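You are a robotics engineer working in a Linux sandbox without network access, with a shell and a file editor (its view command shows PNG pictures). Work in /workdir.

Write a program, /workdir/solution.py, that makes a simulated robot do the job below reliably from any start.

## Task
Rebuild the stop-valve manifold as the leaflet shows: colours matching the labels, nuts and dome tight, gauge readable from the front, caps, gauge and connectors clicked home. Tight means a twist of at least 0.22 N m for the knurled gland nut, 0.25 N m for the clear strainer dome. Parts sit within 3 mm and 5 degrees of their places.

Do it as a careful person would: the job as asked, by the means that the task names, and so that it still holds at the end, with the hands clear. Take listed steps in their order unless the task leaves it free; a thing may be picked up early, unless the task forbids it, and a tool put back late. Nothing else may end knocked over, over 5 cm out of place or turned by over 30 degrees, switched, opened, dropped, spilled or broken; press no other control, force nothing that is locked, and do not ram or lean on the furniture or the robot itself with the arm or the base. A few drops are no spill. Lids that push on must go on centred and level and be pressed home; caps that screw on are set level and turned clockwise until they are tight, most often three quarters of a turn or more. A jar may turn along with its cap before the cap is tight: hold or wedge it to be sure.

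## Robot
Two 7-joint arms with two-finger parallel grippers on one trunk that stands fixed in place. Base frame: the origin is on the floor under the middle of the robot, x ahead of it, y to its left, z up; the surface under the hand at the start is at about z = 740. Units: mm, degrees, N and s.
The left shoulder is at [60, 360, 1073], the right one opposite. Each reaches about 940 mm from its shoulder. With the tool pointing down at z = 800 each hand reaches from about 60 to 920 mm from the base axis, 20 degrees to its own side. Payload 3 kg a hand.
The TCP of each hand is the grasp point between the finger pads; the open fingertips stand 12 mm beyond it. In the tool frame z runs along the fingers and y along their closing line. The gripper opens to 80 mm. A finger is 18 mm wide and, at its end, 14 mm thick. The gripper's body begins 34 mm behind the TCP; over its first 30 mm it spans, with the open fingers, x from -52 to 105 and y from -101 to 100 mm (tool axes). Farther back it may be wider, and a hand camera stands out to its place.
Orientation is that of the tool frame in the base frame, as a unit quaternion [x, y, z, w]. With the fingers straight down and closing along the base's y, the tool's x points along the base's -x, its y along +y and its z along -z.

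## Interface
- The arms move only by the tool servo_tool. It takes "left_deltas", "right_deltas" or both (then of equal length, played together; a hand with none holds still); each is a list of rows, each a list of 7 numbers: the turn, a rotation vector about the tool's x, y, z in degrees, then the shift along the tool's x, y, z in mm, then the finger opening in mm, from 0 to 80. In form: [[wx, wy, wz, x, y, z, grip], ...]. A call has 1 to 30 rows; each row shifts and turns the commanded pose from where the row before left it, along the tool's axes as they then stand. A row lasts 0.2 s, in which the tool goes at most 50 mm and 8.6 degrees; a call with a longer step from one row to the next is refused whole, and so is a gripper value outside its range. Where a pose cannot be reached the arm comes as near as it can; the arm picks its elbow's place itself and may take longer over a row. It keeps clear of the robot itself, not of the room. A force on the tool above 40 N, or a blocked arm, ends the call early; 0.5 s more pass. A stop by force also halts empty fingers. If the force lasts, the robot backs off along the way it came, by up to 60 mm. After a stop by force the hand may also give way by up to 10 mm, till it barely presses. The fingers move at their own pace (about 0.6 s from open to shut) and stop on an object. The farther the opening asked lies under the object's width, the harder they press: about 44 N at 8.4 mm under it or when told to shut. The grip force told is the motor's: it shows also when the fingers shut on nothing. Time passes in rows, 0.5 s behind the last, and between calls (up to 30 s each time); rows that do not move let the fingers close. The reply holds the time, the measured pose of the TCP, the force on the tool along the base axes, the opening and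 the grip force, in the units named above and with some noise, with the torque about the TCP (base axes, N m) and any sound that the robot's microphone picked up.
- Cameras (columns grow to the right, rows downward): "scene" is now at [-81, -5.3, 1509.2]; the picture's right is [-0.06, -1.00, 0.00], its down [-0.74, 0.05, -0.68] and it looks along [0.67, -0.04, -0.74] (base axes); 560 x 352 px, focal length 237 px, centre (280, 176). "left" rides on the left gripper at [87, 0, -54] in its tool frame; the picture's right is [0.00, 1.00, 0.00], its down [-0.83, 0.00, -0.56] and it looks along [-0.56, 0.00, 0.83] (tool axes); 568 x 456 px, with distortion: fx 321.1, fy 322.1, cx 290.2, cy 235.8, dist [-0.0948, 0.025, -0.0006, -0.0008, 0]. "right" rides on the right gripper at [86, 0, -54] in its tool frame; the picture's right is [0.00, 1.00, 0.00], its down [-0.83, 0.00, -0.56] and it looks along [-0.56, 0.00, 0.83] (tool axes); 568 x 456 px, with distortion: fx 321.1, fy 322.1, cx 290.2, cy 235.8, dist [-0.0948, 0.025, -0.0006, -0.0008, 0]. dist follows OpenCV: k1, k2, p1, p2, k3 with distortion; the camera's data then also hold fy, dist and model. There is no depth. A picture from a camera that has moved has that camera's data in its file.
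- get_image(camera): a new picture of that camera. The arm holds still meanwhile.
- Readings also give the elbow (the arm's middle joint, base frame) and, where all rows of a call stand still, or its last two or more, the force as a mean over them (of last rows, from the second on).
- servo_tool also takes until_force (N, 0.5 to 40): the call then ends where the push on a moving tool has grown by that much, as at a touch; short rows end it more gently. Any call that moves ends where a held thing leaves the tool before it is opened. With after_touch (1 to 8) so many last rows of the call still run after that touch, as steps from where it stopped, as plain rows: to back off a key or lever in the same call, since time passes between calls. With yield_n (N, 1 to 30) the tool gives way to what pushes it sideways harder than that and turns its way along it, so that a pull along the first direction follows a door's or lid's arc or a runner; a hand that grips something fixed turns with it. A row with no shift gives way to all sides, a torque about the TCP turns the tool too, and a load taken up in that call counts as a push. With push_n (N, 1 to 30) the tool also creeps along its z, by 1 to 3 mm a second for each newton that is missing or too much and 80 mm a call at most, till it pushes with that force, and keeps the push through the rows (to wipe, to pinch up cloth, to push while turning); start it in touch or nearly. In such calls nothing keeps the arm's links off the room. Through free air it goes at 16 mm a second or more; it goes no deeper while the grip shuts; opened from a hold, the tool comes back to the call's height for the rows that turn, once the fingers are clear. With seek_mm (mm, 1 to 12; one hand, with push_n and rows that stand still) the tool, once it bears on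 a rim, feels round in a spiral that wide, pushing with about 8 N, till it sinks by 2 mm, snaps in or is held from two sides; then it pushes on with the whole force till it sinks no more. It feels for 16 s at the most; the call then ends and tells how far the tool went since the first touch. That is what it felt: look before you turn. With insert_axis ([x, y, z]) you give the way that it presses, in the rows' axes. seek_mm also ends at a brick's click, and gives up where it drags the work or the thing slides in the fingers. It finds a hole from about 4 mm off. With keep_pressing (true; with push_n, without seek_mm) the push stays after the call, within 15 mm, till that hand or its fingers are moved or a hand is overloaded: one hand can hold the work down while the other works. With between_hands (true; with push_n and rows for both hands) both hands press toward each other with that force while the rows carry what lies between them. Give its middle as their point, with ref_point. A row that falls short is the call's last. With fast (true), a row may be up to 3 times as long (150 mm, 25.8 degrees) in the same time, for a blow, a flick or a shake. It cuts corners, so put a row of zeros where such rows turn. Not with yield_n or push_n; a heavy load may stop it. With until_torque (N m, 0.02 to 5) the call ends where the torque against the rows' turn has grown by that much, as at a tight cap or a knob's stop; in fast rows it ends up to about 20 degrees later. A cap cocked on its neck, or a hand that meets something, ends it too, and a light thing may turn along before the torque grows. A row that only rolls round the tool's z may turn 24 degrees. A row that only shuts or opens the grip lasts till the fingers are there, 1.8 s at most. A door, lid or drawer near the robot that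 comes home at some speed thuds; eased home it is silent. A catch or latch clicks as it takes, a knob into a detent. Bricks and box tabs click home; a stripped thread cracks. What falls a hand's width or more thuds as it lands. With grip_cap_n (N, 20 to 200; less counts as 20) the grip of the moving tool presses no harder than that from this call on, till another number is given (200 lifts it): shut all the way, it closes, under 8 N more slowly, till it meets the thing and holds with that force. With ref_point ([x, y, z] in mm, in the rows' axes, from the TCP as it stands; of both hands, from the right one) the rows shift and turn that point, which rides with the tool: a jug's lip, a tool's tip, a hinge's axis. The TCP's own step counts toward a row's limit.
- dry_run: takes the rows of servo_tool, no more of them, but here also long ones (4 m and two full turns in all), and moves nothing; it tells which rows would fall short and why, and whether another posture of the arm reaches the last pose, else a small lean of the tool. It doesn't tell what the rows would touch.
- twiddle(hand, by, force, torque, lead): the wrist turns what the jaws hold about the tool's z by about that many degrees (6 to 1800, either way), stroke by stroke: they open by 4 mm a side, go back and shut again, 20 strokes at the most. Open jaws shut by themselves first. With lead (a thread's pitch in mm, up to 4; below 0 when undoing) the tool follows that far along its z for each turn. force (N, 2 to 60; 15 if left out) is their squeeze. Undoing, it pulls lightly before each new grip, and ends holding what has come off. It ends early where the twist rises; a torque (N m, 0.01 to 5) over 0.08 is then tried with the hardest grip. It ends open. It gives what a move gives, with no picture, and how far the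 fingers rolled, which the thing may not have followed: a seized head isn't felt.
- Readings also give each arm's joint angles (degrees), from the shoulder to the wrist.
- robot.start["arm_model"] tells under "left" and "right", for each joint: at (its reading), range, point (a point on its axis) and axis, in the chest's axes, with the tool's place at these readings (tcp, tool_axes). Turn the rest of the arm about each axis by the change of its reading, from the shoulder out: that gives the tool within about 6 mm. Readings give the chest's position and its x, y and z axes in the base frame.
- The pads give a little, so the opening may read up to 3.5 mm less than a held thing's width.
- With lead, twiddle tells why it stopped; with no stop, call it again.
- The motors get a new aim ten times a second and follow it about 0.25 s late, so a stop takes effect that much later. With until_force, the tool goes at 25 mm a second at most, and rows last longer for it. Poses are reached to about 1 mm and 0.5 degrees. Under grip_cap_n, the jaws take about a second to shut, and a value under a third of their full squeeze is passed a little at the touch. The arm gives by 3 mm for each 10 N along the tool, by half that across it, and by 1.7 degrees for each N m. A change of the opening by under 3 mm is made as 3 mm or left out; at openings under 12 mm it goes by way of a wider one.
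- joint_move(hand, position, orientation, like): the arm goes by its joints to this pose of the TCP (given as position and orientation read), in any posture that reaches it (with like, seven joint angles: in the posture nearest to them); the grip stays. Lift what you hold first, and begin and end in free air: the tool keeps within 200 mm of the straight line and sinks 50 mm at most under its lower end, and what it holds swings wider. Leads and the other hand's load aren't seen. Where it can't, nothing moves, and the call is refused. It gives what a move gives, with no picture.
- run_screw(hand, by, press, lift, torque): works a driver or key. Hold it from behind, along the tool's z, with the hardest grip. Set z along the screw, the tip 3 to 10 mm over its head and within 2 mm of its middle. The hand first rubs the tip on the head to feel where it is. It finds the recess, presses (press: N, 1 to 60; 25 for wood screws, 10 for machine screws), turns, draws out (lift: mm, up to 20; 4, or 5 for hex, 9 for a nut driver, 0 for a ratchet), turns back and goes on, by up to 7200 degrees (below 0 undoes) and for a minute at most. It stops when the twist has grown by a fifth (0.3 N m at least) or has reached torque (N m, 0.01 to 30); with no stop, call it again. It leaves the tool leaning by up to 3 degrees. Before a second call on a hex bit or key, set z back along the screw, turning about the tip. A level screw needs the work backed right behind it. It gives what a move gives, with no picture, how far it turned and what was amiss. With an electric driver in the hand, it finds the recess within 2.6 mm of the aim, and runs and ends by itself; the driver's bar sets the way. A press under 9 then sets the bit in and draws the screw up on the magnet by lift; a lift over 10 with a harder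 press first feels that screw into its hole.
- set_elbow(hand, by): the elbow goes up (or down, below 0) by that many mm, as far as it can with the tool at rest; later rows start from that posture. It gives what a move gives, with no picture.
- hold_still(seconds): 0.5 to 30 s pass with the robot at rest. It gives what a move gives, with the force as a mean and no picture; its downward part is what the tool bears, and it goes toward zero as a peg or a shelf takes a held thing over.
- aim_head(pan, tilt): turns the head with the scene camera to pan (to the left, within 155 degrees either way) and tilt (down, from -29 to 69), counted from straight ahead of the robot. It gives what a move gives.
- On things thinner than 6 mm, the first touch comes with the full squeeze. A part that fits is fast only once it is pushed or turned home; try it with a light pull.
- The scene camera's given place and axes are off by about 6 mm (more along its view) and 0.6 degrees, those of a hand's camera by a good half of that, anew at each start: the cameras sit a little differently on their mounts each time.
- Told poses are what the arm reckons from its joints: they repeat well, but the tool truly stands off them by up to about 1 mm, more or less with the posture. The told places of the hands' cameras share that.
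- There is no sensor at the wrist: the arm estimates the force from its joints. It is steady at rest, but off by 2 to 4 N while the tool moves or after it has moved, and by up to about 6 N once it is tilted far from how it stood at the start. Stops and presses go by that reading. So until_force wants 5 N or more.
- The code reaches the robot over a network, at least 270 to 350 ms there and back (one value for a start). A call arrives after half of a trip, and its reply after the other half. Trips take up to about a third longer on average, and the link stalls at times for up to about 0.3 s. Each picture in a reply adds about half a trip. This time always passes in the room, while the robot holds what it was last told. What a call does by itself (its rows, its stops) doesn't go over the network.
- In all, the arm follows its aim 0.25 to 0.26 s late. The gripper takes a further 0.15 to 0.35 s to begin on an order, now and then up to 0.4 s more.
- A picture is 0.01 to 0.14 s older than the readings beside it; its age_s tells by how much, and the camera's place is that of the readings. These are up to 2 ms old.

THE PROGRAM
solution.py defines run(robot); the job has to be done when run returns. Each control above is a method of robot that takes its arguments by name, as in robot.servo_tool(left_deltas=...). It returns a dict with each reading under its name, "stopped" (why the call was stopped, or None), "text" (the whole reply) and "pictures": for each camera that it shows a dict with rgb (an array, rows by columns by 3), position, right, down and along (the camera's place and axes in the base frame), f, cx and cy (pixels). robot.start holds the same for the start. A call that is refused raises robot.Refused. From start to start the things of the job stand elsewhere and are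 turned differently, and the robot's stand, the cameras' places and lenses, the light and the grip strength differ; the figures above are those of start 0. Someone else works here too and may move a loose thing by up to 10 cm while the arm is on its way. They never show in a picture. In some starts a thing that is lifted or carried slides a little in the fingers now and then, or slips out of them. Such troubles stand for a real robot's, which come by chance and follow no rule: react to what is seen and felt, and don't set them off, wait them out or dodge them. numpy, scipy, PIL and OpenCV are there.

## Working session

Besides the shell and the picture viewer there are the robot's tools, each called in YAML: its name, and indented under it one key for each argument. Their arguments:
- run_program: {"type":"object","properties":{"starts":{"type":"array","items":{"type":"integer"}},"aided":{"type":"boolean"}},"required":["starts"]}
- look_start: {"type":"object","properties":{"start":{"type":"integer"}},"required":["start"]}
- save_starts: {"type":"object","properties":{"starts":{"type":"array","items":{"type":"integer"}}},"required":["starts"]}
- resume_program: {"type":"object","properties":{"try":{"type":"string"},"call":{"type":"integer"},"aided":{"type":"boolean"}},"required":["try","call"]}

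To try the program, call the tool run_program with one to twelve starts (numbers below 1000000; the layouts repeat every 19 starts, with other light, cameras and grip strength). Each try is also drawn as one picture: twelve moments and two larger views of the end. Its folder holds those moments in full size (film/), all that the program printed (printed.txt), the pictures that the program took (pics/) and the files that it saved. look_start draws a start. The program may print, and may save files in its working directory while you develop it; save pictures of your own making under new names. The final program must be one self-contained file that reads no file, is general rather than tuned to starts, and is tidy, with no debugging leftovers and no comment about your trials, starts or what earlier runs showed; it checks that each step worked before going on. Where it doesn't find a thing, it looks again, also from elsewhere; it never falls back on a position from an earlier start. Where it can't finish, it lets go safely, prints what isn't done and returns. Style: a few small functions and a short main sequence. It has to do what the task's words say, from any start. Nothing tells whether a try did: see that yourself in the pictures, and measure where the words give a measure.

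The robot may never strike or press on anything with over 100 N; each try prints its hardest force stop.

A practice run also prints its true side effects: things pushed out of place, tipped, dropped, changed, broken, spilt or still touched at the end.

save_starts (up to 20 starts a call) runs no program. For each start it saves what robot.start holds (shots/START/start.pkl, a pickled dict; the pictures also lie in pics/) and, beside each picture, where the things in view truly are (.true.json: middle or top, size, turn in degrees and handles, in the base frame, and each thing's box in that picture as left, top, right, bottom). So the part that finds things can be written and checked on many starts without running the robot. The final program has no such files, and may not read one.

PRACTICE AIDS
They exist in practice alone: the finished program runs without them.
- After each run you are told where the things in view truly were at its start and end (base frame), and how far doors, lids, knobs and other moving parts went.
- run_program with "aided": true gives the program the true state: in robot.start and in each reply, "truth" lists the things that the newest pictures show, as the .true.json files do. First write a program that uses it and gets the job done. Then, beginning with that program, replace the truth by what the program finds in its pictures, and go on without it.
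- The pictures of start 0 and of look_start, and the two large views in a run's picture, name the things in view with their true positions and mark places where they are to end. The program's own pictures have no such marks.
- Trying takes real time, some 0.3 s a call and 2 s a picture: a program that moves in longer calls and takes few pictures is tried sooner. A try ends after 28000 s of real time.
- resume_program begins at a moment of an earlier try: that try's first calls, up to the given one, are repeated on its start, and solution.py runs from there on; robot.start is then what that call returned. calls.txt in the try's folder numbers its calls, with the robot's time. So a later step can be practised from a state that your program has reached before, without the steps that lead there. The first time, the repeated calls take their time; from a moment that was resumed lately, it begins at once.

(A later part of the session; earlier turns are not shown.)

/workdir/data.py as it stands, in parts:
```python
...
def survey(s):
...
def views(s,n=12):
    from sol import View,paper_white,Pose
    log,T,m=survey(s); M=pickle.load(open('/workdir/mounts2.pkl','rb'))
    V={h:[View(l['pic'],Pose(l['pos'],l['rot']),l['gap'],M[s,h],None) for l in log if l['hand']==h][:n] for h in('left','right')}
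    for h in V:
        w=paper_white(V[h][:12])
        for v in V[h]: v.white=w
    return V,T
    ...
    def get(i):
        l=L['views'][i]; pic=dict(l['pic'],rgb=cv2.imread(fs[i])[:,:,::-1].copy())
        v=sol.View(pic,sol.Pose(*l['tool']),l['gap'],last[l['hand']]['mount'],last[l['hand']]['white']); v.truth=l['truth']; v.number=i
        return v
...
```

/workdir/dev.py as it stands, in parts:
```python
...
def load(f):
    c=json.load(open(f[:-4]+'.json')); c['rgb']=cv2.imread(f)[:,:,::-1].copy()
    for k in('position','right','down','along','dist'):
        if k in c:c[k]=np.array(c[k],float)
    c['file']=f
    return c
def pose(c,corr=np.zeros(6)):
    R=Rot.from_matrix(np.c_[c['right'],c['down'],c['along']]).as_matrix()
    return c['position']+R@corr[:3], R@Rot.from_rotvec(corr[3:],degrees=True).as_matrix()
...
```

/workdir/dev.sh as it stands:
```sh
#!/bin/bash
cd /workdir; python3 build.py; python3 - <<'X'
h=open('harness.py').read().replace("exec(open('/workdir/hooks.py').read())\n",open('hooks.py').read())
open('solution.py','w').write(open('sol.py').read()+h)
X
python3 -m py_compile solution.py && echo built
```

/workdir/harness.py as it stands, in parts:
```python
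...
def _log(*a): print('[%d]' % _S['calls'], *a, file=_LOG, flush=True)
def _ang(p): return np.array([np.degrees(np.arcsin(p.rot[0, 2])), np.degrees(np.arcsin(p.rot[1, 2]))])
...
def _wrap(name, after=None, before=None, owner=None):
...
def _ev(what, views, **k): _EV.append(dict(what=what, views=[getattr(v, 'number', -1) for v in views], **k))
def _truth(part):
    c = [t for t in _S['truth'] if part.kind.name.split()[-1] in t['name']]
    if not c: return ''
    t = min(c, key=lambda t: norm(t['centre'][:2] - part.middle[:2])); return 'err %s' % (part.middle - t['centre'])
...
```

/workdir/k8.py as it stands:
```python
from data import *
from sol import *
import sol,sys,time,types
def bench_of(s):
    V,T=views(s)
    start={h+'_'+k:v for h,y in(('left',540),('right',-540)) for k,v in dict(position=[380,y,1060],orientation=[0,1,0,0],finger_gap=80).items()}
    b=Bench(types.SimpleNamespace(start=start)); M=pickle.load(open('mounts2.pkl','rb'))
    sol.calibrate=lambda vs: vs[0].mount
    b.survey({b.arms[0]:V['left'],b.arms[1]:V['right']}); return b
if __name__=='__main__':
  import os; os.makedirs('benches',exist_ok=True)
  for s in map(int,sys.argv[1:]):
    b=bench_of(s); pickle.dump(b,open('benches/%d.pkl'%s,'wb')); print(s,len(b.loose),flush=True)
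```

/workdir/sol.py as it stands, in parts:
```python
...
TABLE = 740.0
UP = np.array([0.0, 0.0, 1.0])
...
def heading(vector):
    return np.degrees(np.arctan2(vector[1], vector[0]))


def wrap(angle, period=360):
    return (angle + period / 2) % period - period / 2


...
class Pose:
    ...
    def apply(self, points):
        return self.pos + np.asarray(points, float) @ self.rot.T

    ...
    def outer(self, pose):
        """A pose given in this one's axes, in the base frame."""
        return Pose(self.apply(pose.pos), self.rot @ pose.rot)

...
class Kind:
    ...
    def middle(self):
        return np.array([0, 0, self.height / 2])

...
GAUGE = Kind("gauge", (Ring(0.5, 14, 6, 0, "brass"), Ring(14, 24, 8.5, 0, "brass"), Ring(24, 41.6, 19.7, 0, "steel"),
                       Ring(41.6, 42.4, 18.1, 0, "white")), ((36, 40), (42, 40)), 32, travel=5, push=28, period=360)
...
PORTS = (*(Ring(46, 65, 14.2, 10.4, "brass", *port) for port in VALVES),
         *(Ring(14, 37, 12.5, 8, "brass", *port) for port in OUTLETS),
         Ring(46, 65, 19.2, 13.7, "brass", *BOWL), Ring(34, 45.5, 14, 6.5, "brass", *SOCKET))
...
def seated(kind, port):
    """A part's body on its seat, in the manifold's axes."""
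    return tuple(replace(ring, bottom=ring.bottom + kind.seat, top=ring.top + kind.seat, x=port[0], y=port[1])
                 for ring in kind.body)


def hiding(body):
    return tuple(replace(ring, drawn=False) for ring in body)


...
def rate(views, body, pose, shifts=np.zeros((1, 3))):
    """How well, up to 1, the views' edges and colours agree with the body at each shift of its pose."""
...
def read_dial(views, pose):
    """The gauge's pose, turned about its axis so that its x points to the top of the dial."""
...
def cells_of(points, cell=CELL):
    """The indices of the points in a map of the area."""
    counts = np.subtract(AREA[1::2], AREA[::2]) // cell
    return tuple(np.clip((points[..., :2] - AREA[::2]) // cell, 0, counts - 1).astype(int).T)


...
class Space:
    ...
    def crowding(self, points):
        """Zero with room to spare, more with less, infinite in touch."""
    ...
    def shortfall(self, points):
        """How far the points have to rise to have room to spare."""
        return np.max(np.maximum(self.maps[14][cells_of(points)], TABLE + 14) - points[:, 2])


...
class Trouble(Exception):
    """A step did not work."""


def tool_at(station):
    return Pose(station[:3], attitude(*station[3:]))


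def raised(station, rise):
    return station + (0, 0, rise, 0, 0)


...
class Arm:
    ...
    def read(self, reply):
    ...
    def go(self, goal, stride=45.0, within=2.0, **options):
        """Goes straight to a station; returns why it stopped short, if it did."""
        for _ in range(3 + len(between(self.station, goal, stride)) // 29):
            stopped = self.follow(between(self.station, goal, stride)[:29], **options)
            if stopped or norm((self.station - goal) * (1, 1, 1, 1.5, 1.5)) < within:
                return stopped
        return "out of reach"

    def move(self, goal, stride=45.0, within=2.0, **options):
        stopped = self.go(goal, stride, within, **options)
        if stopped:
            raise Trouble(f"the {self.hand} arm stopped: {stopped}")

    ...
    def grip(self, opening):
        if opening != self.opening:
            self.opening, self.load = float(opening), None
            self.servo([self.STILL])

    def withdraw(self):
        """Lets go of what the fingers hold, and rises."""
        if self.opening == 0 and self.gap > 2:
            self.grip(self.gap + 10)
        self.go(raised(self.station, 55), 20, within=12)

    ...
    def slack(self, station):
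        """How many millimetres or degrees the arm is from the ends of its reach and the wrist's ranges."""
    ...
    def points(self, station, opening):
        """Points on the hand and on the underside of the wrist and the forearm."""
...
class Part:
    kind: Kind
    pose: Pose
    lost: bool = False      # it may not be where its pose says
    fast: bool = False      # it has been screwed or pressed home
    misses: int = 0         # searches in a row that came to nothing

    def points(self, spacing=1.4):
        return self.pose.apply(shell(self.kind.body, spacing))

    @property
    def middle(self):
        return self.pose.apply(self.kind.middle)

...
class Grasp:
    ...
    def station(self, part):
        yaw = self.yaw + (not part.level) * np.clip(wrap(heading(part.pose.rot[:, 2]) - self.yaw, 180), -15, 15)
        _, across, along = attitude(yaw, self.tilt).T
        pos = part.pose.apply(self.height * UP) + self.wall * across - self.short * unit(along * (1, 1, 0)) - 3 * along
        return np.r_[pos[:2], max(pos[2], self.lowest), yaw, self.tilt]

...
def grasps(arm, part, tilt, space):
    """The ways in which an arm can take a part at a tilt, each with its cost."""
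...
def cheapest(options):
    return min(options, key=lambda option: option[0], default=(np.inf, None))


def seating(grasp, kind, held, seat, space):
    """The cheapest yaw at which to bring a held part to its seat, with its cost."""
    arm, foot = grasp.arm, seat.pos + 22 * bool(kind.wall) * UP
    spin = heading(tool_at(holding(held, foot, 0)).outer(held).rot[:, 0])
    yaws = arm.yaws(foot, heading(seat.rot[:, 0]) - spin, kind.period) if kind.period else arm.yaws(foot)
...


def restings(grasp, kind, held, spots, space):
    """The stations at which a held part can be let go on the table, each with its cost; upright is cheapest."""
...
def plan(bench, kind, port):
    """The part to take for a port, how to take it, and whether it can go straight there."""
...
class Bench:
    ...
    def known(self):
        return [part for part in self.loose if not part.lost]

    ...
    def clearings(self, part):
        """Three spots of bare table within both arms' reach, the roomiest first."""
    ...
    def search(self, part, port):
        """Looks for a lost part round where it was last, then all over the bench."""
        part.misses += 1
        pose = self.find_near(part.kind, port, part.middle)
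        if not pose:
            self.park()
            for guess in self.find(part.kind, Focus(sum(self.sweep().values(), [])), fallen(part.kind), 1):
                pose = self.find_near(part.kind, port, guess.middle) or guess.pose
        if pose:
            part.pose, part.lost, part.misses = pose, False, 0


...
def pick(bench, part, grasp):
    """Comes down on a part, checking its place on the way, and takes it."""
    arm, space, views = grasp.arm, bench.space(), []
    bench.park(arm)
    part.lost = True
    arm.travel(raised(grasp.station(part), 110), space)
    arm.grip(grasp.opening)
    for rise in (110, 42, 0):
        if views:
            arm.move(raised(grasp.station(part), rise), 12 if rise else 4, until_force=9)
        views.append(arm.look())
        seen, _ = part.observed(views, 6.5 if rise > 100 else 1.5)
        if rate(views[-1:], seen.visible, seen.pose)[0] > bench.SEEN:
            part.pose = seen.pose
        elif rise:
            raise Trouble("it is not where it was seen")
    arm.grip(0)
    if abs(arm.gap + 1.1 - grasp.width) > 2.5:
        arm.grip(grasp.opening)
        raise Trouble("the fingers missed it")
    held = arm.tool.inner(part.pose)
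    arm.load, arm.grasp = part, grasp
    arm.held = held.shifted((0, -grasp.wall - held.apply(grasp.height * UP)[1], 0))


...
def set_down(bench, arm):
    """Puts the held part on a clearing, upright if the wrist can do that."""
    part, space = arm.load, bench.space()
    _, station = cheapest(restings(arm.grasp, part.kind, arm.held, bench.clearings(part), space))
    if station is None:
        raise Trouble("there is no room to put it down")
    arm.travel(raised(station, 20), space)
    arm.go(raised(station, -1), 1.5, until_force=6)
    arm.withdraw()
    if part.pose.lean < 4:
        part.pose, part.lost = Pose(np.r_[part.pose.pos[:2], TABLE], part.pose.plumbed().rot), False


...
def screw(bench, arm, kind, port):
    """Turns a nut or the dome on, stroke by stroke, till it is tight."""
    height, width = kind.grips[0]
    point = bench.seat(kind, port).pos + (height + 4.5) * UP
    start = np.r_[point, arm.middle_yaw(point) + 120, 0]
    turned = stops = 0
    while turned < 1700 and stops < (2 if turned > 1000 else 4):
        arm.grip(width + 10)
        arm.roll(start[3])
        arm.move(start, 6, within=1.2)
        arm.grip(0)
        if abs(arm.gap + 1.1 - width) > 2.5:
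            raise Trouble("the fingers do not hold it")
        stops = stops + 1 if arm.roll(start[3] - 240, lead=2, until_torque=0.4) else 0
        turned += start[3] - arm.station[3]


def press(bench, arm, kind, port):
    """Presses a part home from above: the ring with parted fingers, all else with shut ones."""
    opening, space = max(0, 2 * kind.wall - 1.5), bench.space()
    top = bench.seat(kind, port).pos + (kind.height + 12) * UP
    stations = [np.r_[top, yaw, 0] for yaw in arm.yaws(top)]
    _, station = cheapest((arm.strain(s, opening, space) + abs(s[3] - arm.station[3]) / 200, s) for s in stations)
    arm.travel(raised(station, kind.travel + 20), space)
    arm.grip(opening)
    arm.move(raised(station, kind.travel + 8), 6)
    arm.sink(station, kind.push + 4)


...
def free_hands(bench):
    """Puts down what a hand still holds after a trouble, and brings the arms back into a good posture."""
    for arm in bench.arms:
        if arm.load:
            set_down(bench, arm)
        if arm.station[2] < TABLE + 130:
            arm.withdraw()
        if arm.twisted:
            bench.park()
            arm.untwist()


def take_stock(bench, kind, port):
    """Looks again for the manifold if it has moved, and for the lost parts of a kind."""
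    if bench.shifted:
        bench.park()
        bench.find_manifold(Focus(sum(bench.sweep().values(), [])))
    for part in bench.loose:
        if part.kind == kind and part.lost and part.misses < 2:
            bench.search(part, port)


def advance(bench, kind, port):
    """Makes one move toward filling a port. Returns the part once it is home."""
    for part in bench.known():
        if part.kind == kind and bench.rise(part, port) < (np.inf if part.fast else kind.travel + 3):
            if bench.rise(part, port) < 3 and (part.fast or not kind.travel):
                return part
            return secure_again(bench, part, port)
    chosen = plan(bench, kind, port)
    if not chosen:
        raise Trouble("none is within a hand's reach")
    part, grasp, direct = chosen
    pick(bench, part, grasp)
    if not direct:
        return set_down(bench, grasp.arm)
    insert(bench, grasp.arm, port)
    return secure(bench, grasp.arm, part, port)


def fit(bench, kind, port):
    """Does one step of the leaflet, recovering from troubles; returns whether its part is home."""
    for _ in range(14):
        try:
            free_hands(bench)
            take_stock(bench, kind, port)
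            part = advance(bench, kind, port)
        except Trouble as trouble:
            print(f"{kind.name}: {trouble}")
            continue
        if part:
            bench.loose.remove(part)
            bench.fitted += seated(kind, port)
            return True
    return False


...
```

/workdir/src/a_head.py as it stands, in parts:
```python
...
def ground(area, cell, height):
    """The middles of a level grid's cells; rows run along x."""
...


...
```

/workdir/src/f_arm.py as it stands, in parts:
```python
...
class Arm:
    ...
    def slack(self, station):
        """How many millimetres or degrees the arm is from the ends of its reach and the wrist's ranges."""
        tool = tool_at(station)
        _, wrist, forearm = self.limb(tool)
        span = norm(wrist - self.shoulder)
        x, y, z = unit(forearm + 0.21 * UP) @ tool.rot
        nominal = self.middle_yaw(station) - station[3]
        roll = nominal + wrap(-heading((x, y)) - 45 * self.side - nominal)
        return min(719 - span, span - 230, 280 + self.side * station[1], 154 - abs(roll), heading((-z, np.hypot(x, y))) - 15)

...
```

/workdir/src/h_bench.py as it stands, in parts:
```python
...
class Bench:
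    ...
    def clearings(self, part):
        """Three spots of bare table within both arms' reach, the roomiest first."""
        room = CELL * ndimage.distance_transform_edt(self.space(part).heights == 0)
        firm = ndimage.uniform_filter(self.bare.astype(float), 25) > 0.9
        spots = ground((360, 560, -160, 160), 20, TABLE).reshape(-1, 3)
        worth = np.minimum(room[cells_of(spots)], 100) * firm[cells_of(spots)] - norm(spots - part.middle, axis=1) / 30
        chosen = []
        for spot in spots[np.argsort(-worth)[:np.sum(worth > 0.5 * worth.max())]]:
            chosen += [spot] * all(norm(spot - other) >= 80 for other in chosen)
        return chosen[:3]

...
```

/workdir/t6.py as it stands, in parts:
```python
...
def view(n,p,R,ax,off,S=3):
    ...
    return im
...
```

```bash
cd /workdir && python3 - <<'X'
def sub(p, *pairs):
    s=open(p).read()
    for a,b in pairs:
        assert s.count(a)==1,(p,a,s.count(a))
        s=s.replace(a,b)
    open(p,'w').write(s)
open('ed.py','w').write('''def sub(p, *pairs):
    p='/workdir/src/'+p if '/' not in p else p
    s=open(p).read()
    for a,b in pairs:
        assert s.count(a)==1,(p,a,s.count(a))
        s=s.replace(a,b)
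    open(p,'w').write(s)
''')
sub('src/e_room.py',('''"""How far the points have to rise to have room to spare."""
        return np.max(np.maximum(self.maps[14][cells_of(points)], TABLE + 14) - points[:, 2])''','''"""How far the points have to rise to have room to spare, also over a part that stands where none is known."""
        return np.max(np.maximum(self.maps[14][cells_of(points)], TABLE + 66) - points[:, 2])'''))
sub('src/f_arm.py',('''    """A step did not work."""
''','''    """A step did not work."""


class Stuck(Trouble):
    """A step did not work, and trying again will not help."""
'''),
('''    def withdraw(self):
        """Lets go of what the fingers hold, and rises."""
        if self.opening == 0 and self.gap > 2:
            self.grip(self.gap + 10)
''','''    def release(self):
        if self.opening == 0 and self.gap > 2:
            self.grip(self.gap + 10)

    def withdraw(self):
        self.release()
'''))
sub('src/g_plan.py',("    misses: int = 0         # searches in a row that came to nothing","    searches: int = 0       # since it was last in a hand"))
sub('src/h_bench.py',("part.misses += 1","part.searches += 1"),("part.pose, part.lost, part.misses = pose, False, 0","part.pose, part.lost = pose, False"))
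sub('src/i_job.py',
('''        arm.grip(grasp.opening)
        raise Trouble("the fingers missed it")''','''        raise Trouble("the fingers missed it")'''),
("    arm.load, arm.grasp = part, grasp\n","    arm.load, arm.grasp, part.searches = part, grasp, 0\n"),
("arm.go(raised(station, -1), 1.5, until_force=6)","arm.go(raised(station, -2.5), 1.5, until_force=6)"),
("arm.move(start, 6, within=1.2)","arm.move(start, 5, within=1.5, until_force=12)"),
('''def press(bench, arm, kind, port):
    """Presses a part home from above: the ring with parted fingers, all else with shut ones."""
    opening, space = max(0, 2 * kind.wall - 1.5), bench.space()
''','''def press(bench, arm, part, port):
    """Presses a part home from above: the ring with parted fingers, all else with shut ones."""
    kind, space = part.kind, bench.space(part)
    opening = max(0, 2 * kind.wall - 1.5)
'''),
("press(bench, arm, kind, port)\n    arm.withdraw()","press(bench, arm, part, port)\n    arm.withdraw()"),
('''        if arm.station[2] < TABLE + 130:
            arm.withdraw()
''','''        arm.release()
'''),
("part.misses < 2","part.searches < 3"),
('''    if not chosen:
        raise Trouble("none is within a hand's reach")
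''','''    if not chosen:
        doubtful = [part for part in bench.loose if part.kind == kind and not part.fast and part.searches < 3]
        for part in doubtful:
            part.lost = True
        raise (Trouble if doubtful else Stuck)("none is seen where a hand can take it")
'''),
('''            print(f"{kind.name}: {trouble}")
            continue
''','''            print(f"{kind.name}: {trouble}")
            if isinstance(trouble, Stuck):
                break
            continue
'''))
X
cat > hooks.py <<'X'
def _p(r, pre, bench, kind, port):
    _S['tag'] = kind.name
    if not r: return _log('PLAN none', kind.name)
    part, g, direct = r
    _log('PLAN', kind.name, port, part.pose.pos, 'lean %.0f' % part.pose.lean, g.arm.hand, 'yaw %.0f tilt %.0f h %.0f' % (g.yaw, g.tilt, g.height), '' if direct else 'STAGE', 't=%.0f cpu %.0fs J3 %s' % (_S['clock'], _time.process_time() - pre, [round(a.joints[2]) for a in bench.arms]))
_wrap('plan', _p, lambda *a: _time.process_time())
def _o(r, pre, part, views, *a, **k):
    if _S['tag'] and a:
        s = r[0]
        _log('  seen #%d' % views[-1].number, s.pose.pos, 'lean %.0f spin %.0f' % (s.pose.lean, heading(s.pose.rot[:, 0])), 'rate %.2f last %.2f' % (r[1], rate(views[-1:], s.visible, s.pose)[0]), _truth(s))
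        _ev('observe', views, kind=s.kind.name, pose=(s.pose.pos, s.pose.rot))
    elif _S.get('searching'): _S['cands'].append((r[1], r[0]))
_wrap('observed', _o, owner=Part)
_wrap('pick', lambda r, pre, b, part, g: _log('  held', g.arm.held.pos, _ang(g.arm.held), 'gap', g.arm.gap))
def _ih(r, pre, kind, held, view):
    _log('  inhand #%d' % view.number, 'r %.2f' % rate([view], kind.body, view.tool.outer(held))[0], '' if r is held else 'SLID %s %s r %.2f' % (r.apply(kind.middle) - held.apply(kind.middle), _ang(r) - _ang(held), rate([view], kind.body, view.tool.outer(r))[0]))
    _ev('inhand', [view], kind=kind.name, pose=(held.pos, held.rot))
_wrap('in_hand', _ih)
_wrap('settle', lambda r, *a, **k: _S.update(rating=r[1]))
def _sp(r, pre, bench, port, views, cover=()):
    m = bench.manifold
    _log('  port', m.apply((*port, 0)), 'moved', m.apply((*port, 0)) - pre.apply((*port, 0)), 'yaw %.2f rate %.2f' % (heading(m.rot[:, 0]), _S['rating']))
_wrap('sight', _sp, lambda b, *a: b.manifold, owner=Bench)
_wrap('sink', lambda r, pre, arm, st, f: _log('  sink', f, 'short %.1f' % (arm.station[2] - st[2]), 'side', (arm.station - st)[:2], 'yaw %.0f tilt %.1f' % tuple(arm.station[3:])), owner=Arm)
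_wrap('look', _look, owner=Arm)
def _in(r, pre, bench, kind, port, views):
    rises = np.arange(-3, 25, 0.5); x = rate(views, seated(kind, port) + hiding(PORTS + bench.fitted), bench.manifold, rises[:, None] * UP)
    seat = bench.seat(kind, port); extra = ''
    if kind == GAUGE: extra = 'dial %.1f' % wrap(heading(read_dial(views, seat).rot[:, 0]) - heading(seat.rot[:, 0]))
    _log('  INSPECT #%d' % (len(_VIEWS) - 1), kind.name, 'rise %.1f rate %.2f' % (rises[x.argmax()], x.max()), 'clicked', [a.clicked for a in bench.arms], _truth(Part(kind, seat)), extra)
    _ev('inspect', views, kind=kind.name, port=port, fitted=[tuple(vars(g).values()) for g in bench.fitted], pose=(bench.manifold.pos, bench.manifold.rot))
_wrap('seen_on', _in, owner=Bench)
def _sb(bench, part, port): _log('SEARCH', part.kind.name, part.middle); _S.update(tag='', searching=True, cands=[])
def _sa(r, pre, bench, part, port):
    _S['searching'] = False
    _log('FOUND' if not part.lost else 'NOT FOUND', part.middle, 'lean %.0f' % part.pose.lean, _truth(part), '#%d' % (len(_VIEWS) - 1))
    _log('   truth', [(t['centre'], t['tilt']) for t in _S['truth'] if part.kind.name.split()[-1] in t['name']])
_wrap('search', _sa, _sb, owner=Bench)
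def _f(r, pre, bench, kind, focus, groups, count):
    if _S.get('searching'):
        _log('   cands', *['%.2f %s L%.0f;' % (x, p.middle.round(), p.pose.lean) for x, p in sorted(_S['cands'], key=lambda c: -c[0])[:5]]); _S['cands'] = []
        _ev('find', focus.views, kind=kind.name, area=focus.area); _pk.dump(dict(loose=[(p.kind.name, p.pose.pos, p.pose.rot, p.lost) for p in bench.loose], fitted=[tuple(vars(g).values()) for g in bench.fitted], manifold=(bench.manifold.pos, bench.manifold.rot), scenery=bench.scenery.astype(np.float16)), open('find%d.pkl' % len(_VIEWS), 'wb'))
_wrap('find', _f, owner=Bench)
_wrap('survey', lambda r, pre, b, v: _log('SURVEY', len(b.known()), b.manifold.pos), owner=Bench)
_wrap('set_down', lambda r, pre, b, arm: _log('  SET DOWN', pre.middle, 'lean %.0f' % pre.pose.lean, 'lost', pre.lost, arm.station), lambda b, arm: arm.load)
def _r(r, pre, arm, yaw, lead=0.0, **k):
    if lead: _log('  stroke %.0f' % (pre - arm.station[3]), arm.station[:3], 'STOP' if r else '')
_wrap('roll', _r, lambda arm, *a, **k: arm.station[3], owner=Arm)
_print = print
def print(*a, **k):
    _print(*a, **k)
    if 'file' not in k: _print('[%d] PRINT' % _S['calls'], *a, file=_LOG, flush=True)
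X
python3 - <<'X'
import re
s=open('/workdir/k8.py').read()
s=s.replace("finger_gap=80).items()}","finger_gap=80).items()}\n    start.update({h+'_joint angles':[0]*7 for h in('left','right')})")
s=s.replace("print(s,len(b.loose),flush=True)","""T=views(s)[1]; out=[]
    for p in b.known():
        c=[t for t in T if p.kind.name.split()[-1] in t['name'] and (p.kind.name.split()[0] in t['name'] or p.kind.name.split()[0] not in ('red','blue','green'))]
        e=min((norm(t['centre'][:2]-p.middle[:2]) for t in c),default=-1)
        if e>2.5 or e<0: out.append('%s %s %.0f'%(p.kind.name,p.middle.round(),e))
    print(s,len(b.known()),b.manifold.pos.round(1),out,flush=True)""")
open('/workdir/k8.py','w').write(s)
X
cat > k9.py <<'X'
from sol import *
import pickle,sys,time
for s in map(int,sys.argv[1:]):
    b=pickle.load(open('benches/%d.pkl'%s,'rb')); out=[]; t=time.time(); n=0
    for kind,port in b.steps:
        for k in range(4):
            r=plan(b,kind,port)
            if not r:
                out.append('!!%s %s'%(kind.name,[p.pose.pos.round() for p in b.loose if p.kind==kind])); part=[p for p in b.loose if p.kind==kind][0]; break
            part,g,direct=r
            st=g.station(part); sp=b.space(part); cr=sp.crowding(g.arm.points(st,g.opening)); n+=1
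            held=g.held(part)
            c,y=seating(g,kind,held,b.seat(kind,port),sp) if direct else cheapest(restings(g,kind,held,b.clearings(part),sp))
            if g.tilt or cr>1 or c>3 or not direct: out.append('%s%s[t%d s%d c%g|%.1f]'%(kind.name.split()[-1][:5],'' if direct else '>',g.tilt,g.arm.slack(st),cr,c))
            if direct: break
            part.pose=tool_at(y).outer(held)
        b.loose.remove(part); b.fitted+=seated(kind,port)
    print(s,n,'%ds'%(time.time()-t),' '.join(out),flush=True)
X
./dev.sh; export OMP_NUM_THREADS=1 OPENBLAS_NUM_THREADS=1; time python3 k8.py 13 && time python3 k9.py 13
```

```text
built
13 19 [650.7 -61.8 738.9] ['gauge [ 748. -217.  767.] -1']
13 20 14s nut>[t0 s23 c0|0.9] handw[t-5 s10 c0|1.5] gauge[t0 s31 c1.5|1.4] conne[t5 s40 c0.5|1.8] conne[t0 s34 c4|1.1]
real	0m37.964s
user	0m38.603s
sys	0m0.847s

real	0m15.107s
user	0m14.896s
sys	0m0.106s
```

```bash
cd /workdir && export OMP_NUM_THREADS=1 OPENBLAS_NUM_THREADS=1; (for s in 0 1 2 3 4 5 6 7 8; do python3 k8.py $s && python3 k9.py $s; done > a.txt 2>&1 &) ; for s in 9 10 11 12 14 15 16 17 18; do python3 k8.py $s && python3 k9.py $s; done > b.txt 2>&1; sleep 20; cat a.txt b.txt
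```

```text
0 19 [700.8  37.7 739.9] ['dome [795. 284. 766.] -1', 'gauge [ 797. -117.  769.] -1']
0 21 15s cartr[t10 s7 c0|1.3] handw[t-5 s11 c0|1.3] ring>[t0 s36 c0|0.8] strai>[t35 s4 c16.8913|3.8] gauge[t0 s25 c1.5|1.8] conne[t-10 s15 c0.5|1.9]
1 19 [700.8 -62.4 738.1] ['gauge [ 786. -200.  766.] -1']
1 21 16s cartr[t5 s18 c0|2.6] cartr[t-25 s9 c0.5|2.3] nut>[t-5 s36 c0|1.1] dome>[t15 s7 c0.5|2.3] gauge[t0 s36 c4|1.6] conne[t5 s20 c0.5|1.5] conne[t0 s40 c4|0.5]
2 19 [650.9 -61.  738.2] ['gauge [ 737. -229.  766.] -1']
2 20 15s cartr[t5 s16 c0.5|2.3] cartr[t5 s30 c0|2.7] dome>[t10 s12 c17.3171|2.1] gauge[t0 s29 c4|1.3]
3 19 [701.  -62.3 739.2] ['dome [825. 183. 766.] -1', 'gauge [ 846. -220.  768.] -1', 'connector [ 845. -155.  772.] 50']
3 20 13s nut>[t0 s31 c0.5|1.2] cap[t0 s17 c1.5|1.9] gauge[t10 s31 c4|2.9] conne[t10 s24 c1.5|1.7] conne[t10 s9 c1.5|1.9] conne[t20 s8 c1.5|4.6]
4 19 [651.  -61.9 739. ] ['dome [803. 180. 766.] -1', 'gauge [ 753. -214.  767.] -1']
4 20 13s cartr[t5 s33 c0.5|1.2] nut>[t0 s22 c0.5|1.3] cap[t0 s16 c1.5|1.9] gauge[t-5 s30 c1.5|1.8] conne[t0 s36 c1.5|2.1] conne[t0 s34 c4|1.1]
5 19 [650.6 -60.9 738.8] ['dome [834. 181. 765.] -1', 'gauge [ 732. -189.  767.] -1', 'connector [ 731. -124.  771.] 49']
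5 22 18s nut>[t0 s21 c0.5|0.7] nut>[t0 s15 c0|0.7] nut>[t0 s15 c0|0.7] nut>[t0 s15 c0|0.7] dome[t0 s7 c1.5|0.4] conne[t5 s42 c0.5|1.8] conne[t5 s39 c0.5|1.9]
6 19 [700.9  38.6 740. ] ['dome [851. 302. 766.] -1', 'gauge [789. -94. 769.] -1']
6 21 13s cartr>[t30 s10 c22.3335|3.4] cartr[t10 s10 c0.5|1.5] nut[t0 s24 c1.5|2.1] ring>[t0 s37 c0|0.8] strai[t5 s12 c0.5|0.9] gauge[t0 s27 c4|1.7] conne[t-5 s15 c1.5|1.8] conne[t0 s4 c4|1.0]
7 19 [650.9  38.  739. ] ['gauge [ 744. -112.  767.] -1']
7 19 11s cartr[t5 s7 c0|0.9] cartr[t-5 s7 c0|2.2] nut[t0 s26 c4|0.8]
8 19 [ 700.8 -111.9  739.5] ['dome [867. 145. 766.] -1', 'gauge [ 788. -257.  767.] -1', 'connector [ 790. -192.  772.] 50']
8 22 16s cartr>[t40 s3 c20.2314|3.9] cartr[t-25 s8 c0.5|2.3] nut>[t0 s29 c0.5|1.2] dome>[t15 s13 c0|2.4] gauge[t0 s36 c1.5|1.5] conne[t0 s40 c1.5|2.0] conne[t0 s38 c1.5|1.2]
9 19 [650.5 -62.1 739.3] ['dome [736. 181. 767.] -1', 'gauge [ 748. -217.  767.] -1']
9 20 13s strai>[t-30 s4 c4|2.7] gauge[t0 s31 c4|0.8] conne[t0 s36 c1.5|1.3]
10 19 [ 700.7 -112.5  739.2] ['dome [830. 129. 767.] -1', 'gauge [ 787. -268.  767.] -1', 'connector [ 787. -203.  771.] 50']
10 21 15s cartr[t5 s6 c0.5|0.9] cartr[t-25 s7 c0.5|2.4] cartr[t15 s7 c0|2.2] nut>[t0 s31 c0.5|0.8] handw[t-5 s11 c0|1.5] dome>[t5 s12 c0|1.4] gauge[t0 s36 c1.5|1.5] conne[t0 s37 c1.5|1.2]
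11 19 [ 651.3 -112.1  738.2] ['handwheel [ 609. -379.  744.] 3', 'dome [776. 139. 771.] -1', 'gauge [ 735. -259.  766.] -1', 'connector [ 736. -194.  771.] 51']
11 19 16s cartr[t5 s14 c0.5|2.3] cartr[t15 s16 c0|2.2] handw[t-5 s7 c0|1.6] gauge[t0 s28 c1.5|1.5] conne[t0 s32 c1.5|1.3]
12 19 [650.4 -11.2 739.3] ['dome [742. 234. 768.] -1', 'gauge [ 748. -166.  768.] -1', 'connector [ 747. -101.  773.] 49']
12 19 12s strai[t10 s29 c1.5|1.7] gauge[t0 s33 c1.5|1.4] conne[t0 s36 c1.5|2.0] conne[t0 s39 c1.5|1.2]
14 19 [650.6 -61.1 739.8] ['dome [820. 194. 766.] -1', 'gauge [ 740. -235.  767.] -1']
14 20 14s cartr[t10 s14 c0.5|1.8] nut>[t-5 s27 c0|1.2] conne[t0 s34 c1.5|2.1] conne[t0 s32 c1.5|1.3]
15 19 [701.3 -62.1 739. ] ['dome [861. 193. 766.] -1', 'gauge [ 799. -218.  767.] -1', 'connector [ 798. -152.  772.] 50']
15 21 16s cartr[t20 s10 c0.5|2.3] nut>[t0 s24 c0|1.1] handw[t-5 s7 c0|1.4] dome>[t10 s16 c0|2.0] gauge[t0 s38 c1.5|1.6] conne[t0 s36 c1.5|1.4] conne[t-5 s16 c0.5|2.1] conne[t0 s21 c1.5|1.2]
16 19 [650.4 138.  739.3] ['dome [755. 392. 765.] -1', 'gauge [747. -17. 768.] -1', 'connector [746.  48. 774.] 50']
16 19 13s cartr[t10 s14 c0.5|1.4] nut[t0 s19 c1.5|1.9] strai[t-5 s7 c0|0.8] gauge[t0 s18 c1.5|1.3] conne[t0 s36 c1.5|1.7]
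17 19 [650.7 -61.5 739.2] ['gauge [ 737. -233.  767.] -1']
17 21 16s !!blue cartridge [array([895., 178., 739.])] cartr[t5 s33 c0|1.2] nut>[t0 s24 c0|0.6] nut>[t0 s17 c0|0.6] nut>[t0 s17 c0|0.6] nut>[t0 s17 c0|0.6] handw[t0 s30 c1.5|1.1] gauge[t0 s29 c1.5|1.6] conne[t0 s34 c1.5|2.1] conne[t0 s32 c1.5|1.3]
18 19 [ 701.5 -112.   738.9] ['dome [821. 124. 766.] -1', 'gauge [ 786. -283.  768.] -1', 'connector [ 788. -218.  772.] 50']
18 19 13s cartr[t20 s7 c0.5|2.5] nut>[t0 s28 c0.5|1.1] handw[t-5 s5 c0|1.5] !!sealing ring [array([ 925., -364.,  741.])] strai[t20 s4 c0.5|2.5] gauge[t0 s35 c1.5|0.9] conne[t0 s33 c1.5|2.0] conne[t0 s37 c4|1.0]
```

```bash
cd /workdir && export OMP_NUM_THREADS=1 OPENBLAS_NUM_THREADS=1; cat > k12.py <<'X'
from sol import *
import pickle,sys,time
np.set_printoptions(precision=1,suppress=True)
b=pickle.load(open('benches/5.pkl','rb'))
for kind,port in b.steps[:6]:
    for k in range(3):
        part,g,direct=plan(b,kind,port); sp=b.space(part); held=g.held(part); seat=b.seat(kind,port)
        print(kind.name,port,part.pose.pos,part.pose.lean,g.arm.hand,g.yaw,direct,held.pos,[seating(Grasp(a,0,0,*kind.grips[0]),kind,held,seat,sp) for a in b.arms])
        if direct: break
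        c,y=cheapest(restings(g,kind,held,b.clearings(part),sp)); part.pose=tool_at(y).outer(held)
        print(b.clearings(part),[min((c for c,_ in grasps(a,part,0,sp)),default=None) for a in b.arms])
    b.loose.remove(part); b.fitted+=seated(kind,port)
X
python3 k12.py
```

```text
red cartridge (0, 0) [ 717.  -357.5  739.7] 0.0 right -75.00000000000003 True [ 0.  0. 36.] [(np.float64(1.8452504408135857), np.float64(-30.0)), (np.float64(1.9059829154451646), np.float64(29.999999999999986))]
blue cartridge (0, -66) [752.3 195.5 739.8] 0.0 left -90.00000000000003 True [ 0.  0. 36.] [(np.float64(1.8234594231396835), np.float64(-45.000000000000014)), (np.float64(1.9656735542020316), np.float64(15.0))]
green cartridge (0, -132) [474.1   9.6 739. ] 0.0 right 45.0 True [ 0.  0. 36.] [(inf, np.float64(2.842170943040401e-14)), (np.float64(1.9590764600251487), np.float64(15.000000000000007))]
gland nut (0, 0) [601.9 170.8 740.2] 0.0 left -29.999999999999943 True [ 0.  0. 16.] [(np.float64(1.8513069066019685), np.float64(-30.0)), (np.float64(1.9167473013097447), np.float64(29.999999999999986))]
gland nut (0, -66) [534.4 186.4 740.3] 0.0 right 89.99999999999999 True [ 0.  0. 16.] [(np.float64(1.82919837883138), np.float64(-45.000000000000014)), (np.float64(1.9793500399480357), np.float64(15.0))]
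gland nut (0, -132) [666.4 173.2 739.3] 0.0 left -60.0 False [ 0.  0. 16.] [(inf, np.float64(2.842170943040401e-14)), (np.float64(1.9756038342597944), np.float64(15.000000000000007))]
[array([ 390., -110.,  740.]), array([370., -30., 740.]), array([370., 130., 740.])] [np.float64(1.3586011661458914), None]
gland nut (0, -132) [ 390.  -110.   739.2] 0.0 left -60.00000000000006 False [ 0.  0. 16.] [(inf, np.float64(2.842170943040401e-14)), (np.float64(1.9756038342597944), np.float64(15.000000000000007))]
[array([ 390., -110.,  740.]), array([370., -30., 740.]), array([370., 130., 740.])] [np.float64(1.3586011661458914), None]
gland nut (0, -132) [ 390.  -110.   739.2] 0.0 left -60.00000000000006 False [ 0.  0. 16.] [(inf, np.float64(2.842170943040401e-14)), (np.float64(1.9756038342597944), np.float64(15.000000000000007))]
[array([ 390., -110.,  740.]), array([370., -30., 740.]), array([370., 130., 740.])] [np.float64(1.3586011661458914), None]
```

```bash
cd /workdir && python3 - <<'X'
import pickle,glob,numpy as np
from data import *
log,T,m=survey(5)
for h in m: print(h,[j['range'] for j in m[h]['joints']] if 'joints' in m[h] else m[h])
X
cat runs/022_start13/log.txt | cut -c1-150; sed -n '/J6\|joint angles/p' runs/016_start13/calls.txt | head -3; head -c 1200 runs/016_start13/calls.txt
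```

```text
left {'at': [13.76, -1.87, 6.57, 131.67, 0.36, 50.19, 20.25], 'range': [[-164.0, 164.0], [-99.0, 99.0], [-164.0, 164.0], [6.0, 174.0], [-164.0, 164.0], [-33.0, 179.0], [-209.0, 119.0]], 'point': [[60.0, 360.0, 0.0], [60.0, 360.0, 0.0], [50.0, 362.4, 315.8], [127.3, 333.8, 318.5], [453.7, 213.7, 136.0], [453.7, 213.7, 136.0], [536.3, 183.3, 29.0]], 'axis': [[0.0, 0.0, -1.0], [0.2378, 0.9713, 0.0], [0.0316, -0.0077, -0.9995], [0.3473, 0.9377, 0.0037], [-0.7211, 0.2645, 0.6403], [0.3435, 0.9392, -0.0012], [0.0005, 0.0011, 1.0]], 'slides': [False, False, False, False, False, False, False], 'tcp': [536.2, 183.2, -71.0], 'tool_axes': [[-1.0, -0.0029, 0.0005], [-0.0029, 1.0, -0.0011], [-0.0005, -0.0011, -1.0]]}
right {'at': [-0.06, -13.04, 4.76, 141.37, 1.37, 51.62, 3.65], 'range': [[-164.0, 164.0], [-99.0, 99.0], [-164.0, 164.0], [6.0, 174.0], [-164.0, 164.0], [-33.0, 179.0], [-209.0, 119.0]], 'point': [[60.0, -360.0, 0.0], [60.0, -360.0, 0.0], [-11.3, -359.9, 307.9], [68.8, -353.2, 326.4], [420.2, -328.3, 152.7], [420.2, -328.3, 152.7], [508.0, -322.6, 45.7]], 'axis': [[0.0, 0.0, 1.0], [0.001, 1.0, 0.0], [-0.2256, 0.0002, 0.9742], [-0.0798, 0.9966, -0.0187], [0.7824, 0.051, -0.6207], [-0.065, 0.9979, 0.0001], [0.0002, 0.0001, -1.0]], 'slides': [False, False, False, False, False, False, False], 'tcp': [508.1, -322.6, -54.3], 'tool_axes': [[-1.0, -0.0013, -0.0002], [-0.0013, 1.0, 0.0001], [0.0002, 0.0001, -1.0]]}
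[463. 113. 960.  45.   0.] [ 28.  21.  23. 109. -10.  52.  11.] [ 206. -244. 1341.] [110.0, -250.0] None
[652. -62. 960.  30.   0.] [14. 27. 14. 99. -7. 55.  1.] [ 262. -287. 1319.] [130.0, -230.0] None
[628. 165. 960.  45.   0.] [ 34.  52.  16.  58. -14.  72.   3.] [ 295. -177. 1207.] [120.0, -220.0] None
[ 651. -128.  960.   15.    0.] [ 12.  22.  10. 106.  -5.  52.  10.] [ 245. -304. 1336.] [120.0, -250.0] None
[799. -80. 960.   0.   0.] [18. 57.  6. 46. -5. 77. 22.] [ 352. -256. 1175.] [100.0, -240.0] None
[ 650. -194.  960.   15.   -1.] [  8.  19.   8. 111.  -4.  52.   3.] [ 235. -324. 1347.] [120.0, -240.0] None
[472. 162. 960.  45.   0.] [ 33.  28.  22.  98. -12.  56.  14.] [ 226. -217. 1316.] [110.0, -240.0] None
[651. -62. 960.  30.   0.] [15. 26. 14. 99. -8. 55.  1.] [ 261. -286. 1320.] [130.0, -230.0] None
[651. -62. 960.  -8.  -1.] [20. 26.  8. 99. -3. 56. 37.] [ 258. -277. 1319.] [90.0, -270.0] None
[582. 167. 960.  90.   0.] [ 28.  45.  25.  72. -19.  67. -36.] [ 286. -199. 1245.] [170.0, -180.0] None
[ 652. -126.  960.   60.    0.] [  5.  22.  18. 106.  -9.  52. -33.] [ 250. -318. 1335.] [160.0, -200.0] None
[392. 150. 960.  60.   0.] [ 30.  20.  29. 113. -12.  51.   5.] [ 191. -239. 1347.] [120.0, -240.0] None
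[ 651. -194.  960.   15.   -1.] [  6.  19.  10. 110.  -4.  52.   3.] [ 237. -326. 1345.] [120.0, -240.0] None
[431. -72. 960.  30.   0.] [ 17.  -4.  21. 141.   2.  42.   7.] [ 103. -316. 1394.] [110.0, -210.0] None
[429. -72. 960.  13. -19.] [ 16.   5.  20. 128.   6.  65.  19.] [ 153. -305. 1381.] [100.0, -230.0] None
[431. -74. 960.  83. -19.] [ 18.   3.  24. 130. -16.  62. -32.] [ 138. -299. 1384.] [150.0, -170.0] None
[433. -72. 960. 153. -19.] [ 19.  -6.  22. 145. -27.  36. -90.] [  91. -316. 1395.] [210.0, -120.0] None
[431. -70. 960. 223. -19.] [  38.   -8.    0.  154.    6.   15. -190.] [  88. -337. 1398.] [350.0, -20.0] None
[435.   9. 960.  45.   0.] [ 29.   5.  16. 130.  -2.  45.   1.] [ 143. -289. 1381.] [120.0, -210.0] None
[651. -61. 960.  38.   0.] [20. 26.  8. 99. -4. 55. -9.] [ 256. -277. 1320.] [140.0, -220.0] None
[ 514. -306.  960.    0.    0.] [  9.  -6.  -2. 144.  -0.  42.   7.] [ 110. -355. 1396.] [110.0, -210.0] None
[ 652. -128.  960.   44.    0.] [ 16.  22.   6. 106.  -3.  52. -21.] [ 244. -299. 1336.] [150.0, -220.0] None
[ 405. -150.  960.   30.    0.] [ 21. -15.  11. 153.   4.  42.  -2.] [  50. -346. 1399.] [160.0, -220.0] None
[ 652. -195.  960.   59.    0.] [ 12.  18.   4. 111.  -2.  50. -42.] [ 232. -318. 1347.] [170.0, -200.0] None
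[ 528. -183.  960.    0.    0.] [ 18.   1.   2. 135.   0.  44.  20.] [ 141. -330. 1388.] [90.0, -220.0] None
[651. -62. 960.  30.   0.] [21. 26.  7. 99. -4. 55. -1.] [ 256. -275. 1320.] [130.0, -230.0] None
[491. -70. 960.  30.   0.] [ 24.   4.  10. 132.  -1.  44.   5.] [ 148. -305. 1383.] [110.0, -210.0] None
[ 652. -128.  960.   15.    0.] [ 18.  22.   4. 106.  -2.  52.   8.] [ 243. -296. 1336.] [120.0, -250.0] None
[ 484. -128.  960.   30.    0.] [ 20.  -2.   9. 139.   0.  43.  -1.] [ 122. -324. 1391.] [120.0, -200.0] None
[ 651. -195.  960.   15.    0.] [ 13.  18.   2. 111.  -1.  50.   1.] [ 232. -316. 1347.] [120.0, -220.0] None
[ 732. -356.  960.   30.    0.] [  0.  28.   0.  97.  -0.  56. -30.] [ 279. -359. 1315.] [160.0, -190.0] None
[ 747. -217.  960.  105.    5.] [ -3.  35.  17.  87.  -5.  60. -91.] [ 306. -347. 1287.] [230.0, -140.0] None
[651.   1. 960. 104.   5.] [ 13.  32.  21.  92.  -7.  56. -69.] [ 281. -279. 1299.] [200.0, -160.0] None
[710. -52. 960.   0.  -6.] [24. 41.  1. 74.  2. 71. 24.] [ 305. -250. 1259.] [100.0, -250.0] None
[734. -88. 960.  69.  -6.] [ 16.  42.  10.  73. -11.  71. -41.] [ 316. -270. 1255.] [170.0, -180.0] None
[ 748. -103.  960.  135.    5.] [   3.   44.   24.   74.  -12.   68. -109.] [ 330. -313. 1250.] [240.0, -110.0] None
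1 1.2 s servo_tool
2 4.1 s servo_tool
3 5.4 s servo_tool
4 8.3 s servo_tool
5 10.4 s servo_tool
6 10.8 s get_image
7 12.5 s servo_tool
8 13.0 s get_image
9 14.6 s servo_tool
10 15.1 s get_image
11 16.7 s servo_tool
12 17.1 s get_image
13 18.7 s servo_tool
14 19.1 s get_image
15 20.7 s servo_tool
16 21.1 s get_image
17 23.8 s servo_tool
18 24.2 s get_image
19 26.0 s servo_tool
20 26.4 s get_image
21 28.0 s servo_tool
22 28.5 s get_image
23 30.1 s servo_tool
24 30.5 s get_image
25 32.3 s servo_tool
26 32.7 s get_image
27 34.6 s servo_tool
28 34.9 s get_image
29 38.0 s servo_tool
30 39.3 s servo_tool
31 41.4 s servo_tool
32 41.8 s get_image
33 43.4 s servo_tool
34 43.8 s get_image
35 45.5 s servo_tool
36 45.9 s get_image
37 47.8 s servo_tool
38 48.2 s get_image
39 49.9 s servo_tool
40 50.4 s get_image
41 52.0 s servo_tool
42 52.4 s get_image
43 55.2 s servo_tool
44 55.7 s get_image
45 57.6 s servo_tool
46 58.0 s get_image
47 59.6 s servo_tool
48 60.1 s get_image
49 61.8 s servo_tool
50 62.1 s get_image
51 63.9 s servo_tool
52 64.4 s get_image
53 66.2 s servo_tool
54 66.5 s get_image
55 69.8 s servo_tool
56 74.2 s servo_tool
57 75.7 s servo_tool
58 77.8 s servo_tool
59 78.4 s get_image
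```

```bash
cd /workdir && export OMP_NUM_THREADS=1 OPENBLAS_NUM_THREADS=1; python3 - <<'X'
from ed import sub
sub('f_arm.py',('''        return min(719 - span, span - 230, 280 + self.side * station[1], 154 - abs(roll), heading((-z, np.hypot(x, y))) - 15)''',
'''        bend = heading((-z, np.hypot(x, y))) - min(15, abs(station[4]))
        return min(719 - span, span - 230, 280 + self.side * station[1], 154 - abs(roll), bend)'''))
sub('h_bench.py',("ground((360, 560, -160, 160), 20, TABLE)","ground((380, 560, -140, 140), 20, TABLE)"))
X
./dev.sh; python3 k9.py 5 17
```

```text
built
5 20 13s nut>[t0 s36 c0.5|0.4] dome[t0 s7 c1.5|0.3] conne[t5 s49 c0.5|1.5] conne[t0 s50 c1.5|1.0]
17 19 11s !!blue cartridge [array([895., 178., 739.])] cartr[t5 s33 c0|1.2] nut>[t0 s39 c0|0.4] handw[t0 s45 c1.5|1.0] gauge[t0 s44 c1.5|1.4] conne[t0 s49 c1.5|1.9] conne[t0 s34 c1.5|1.0]
```

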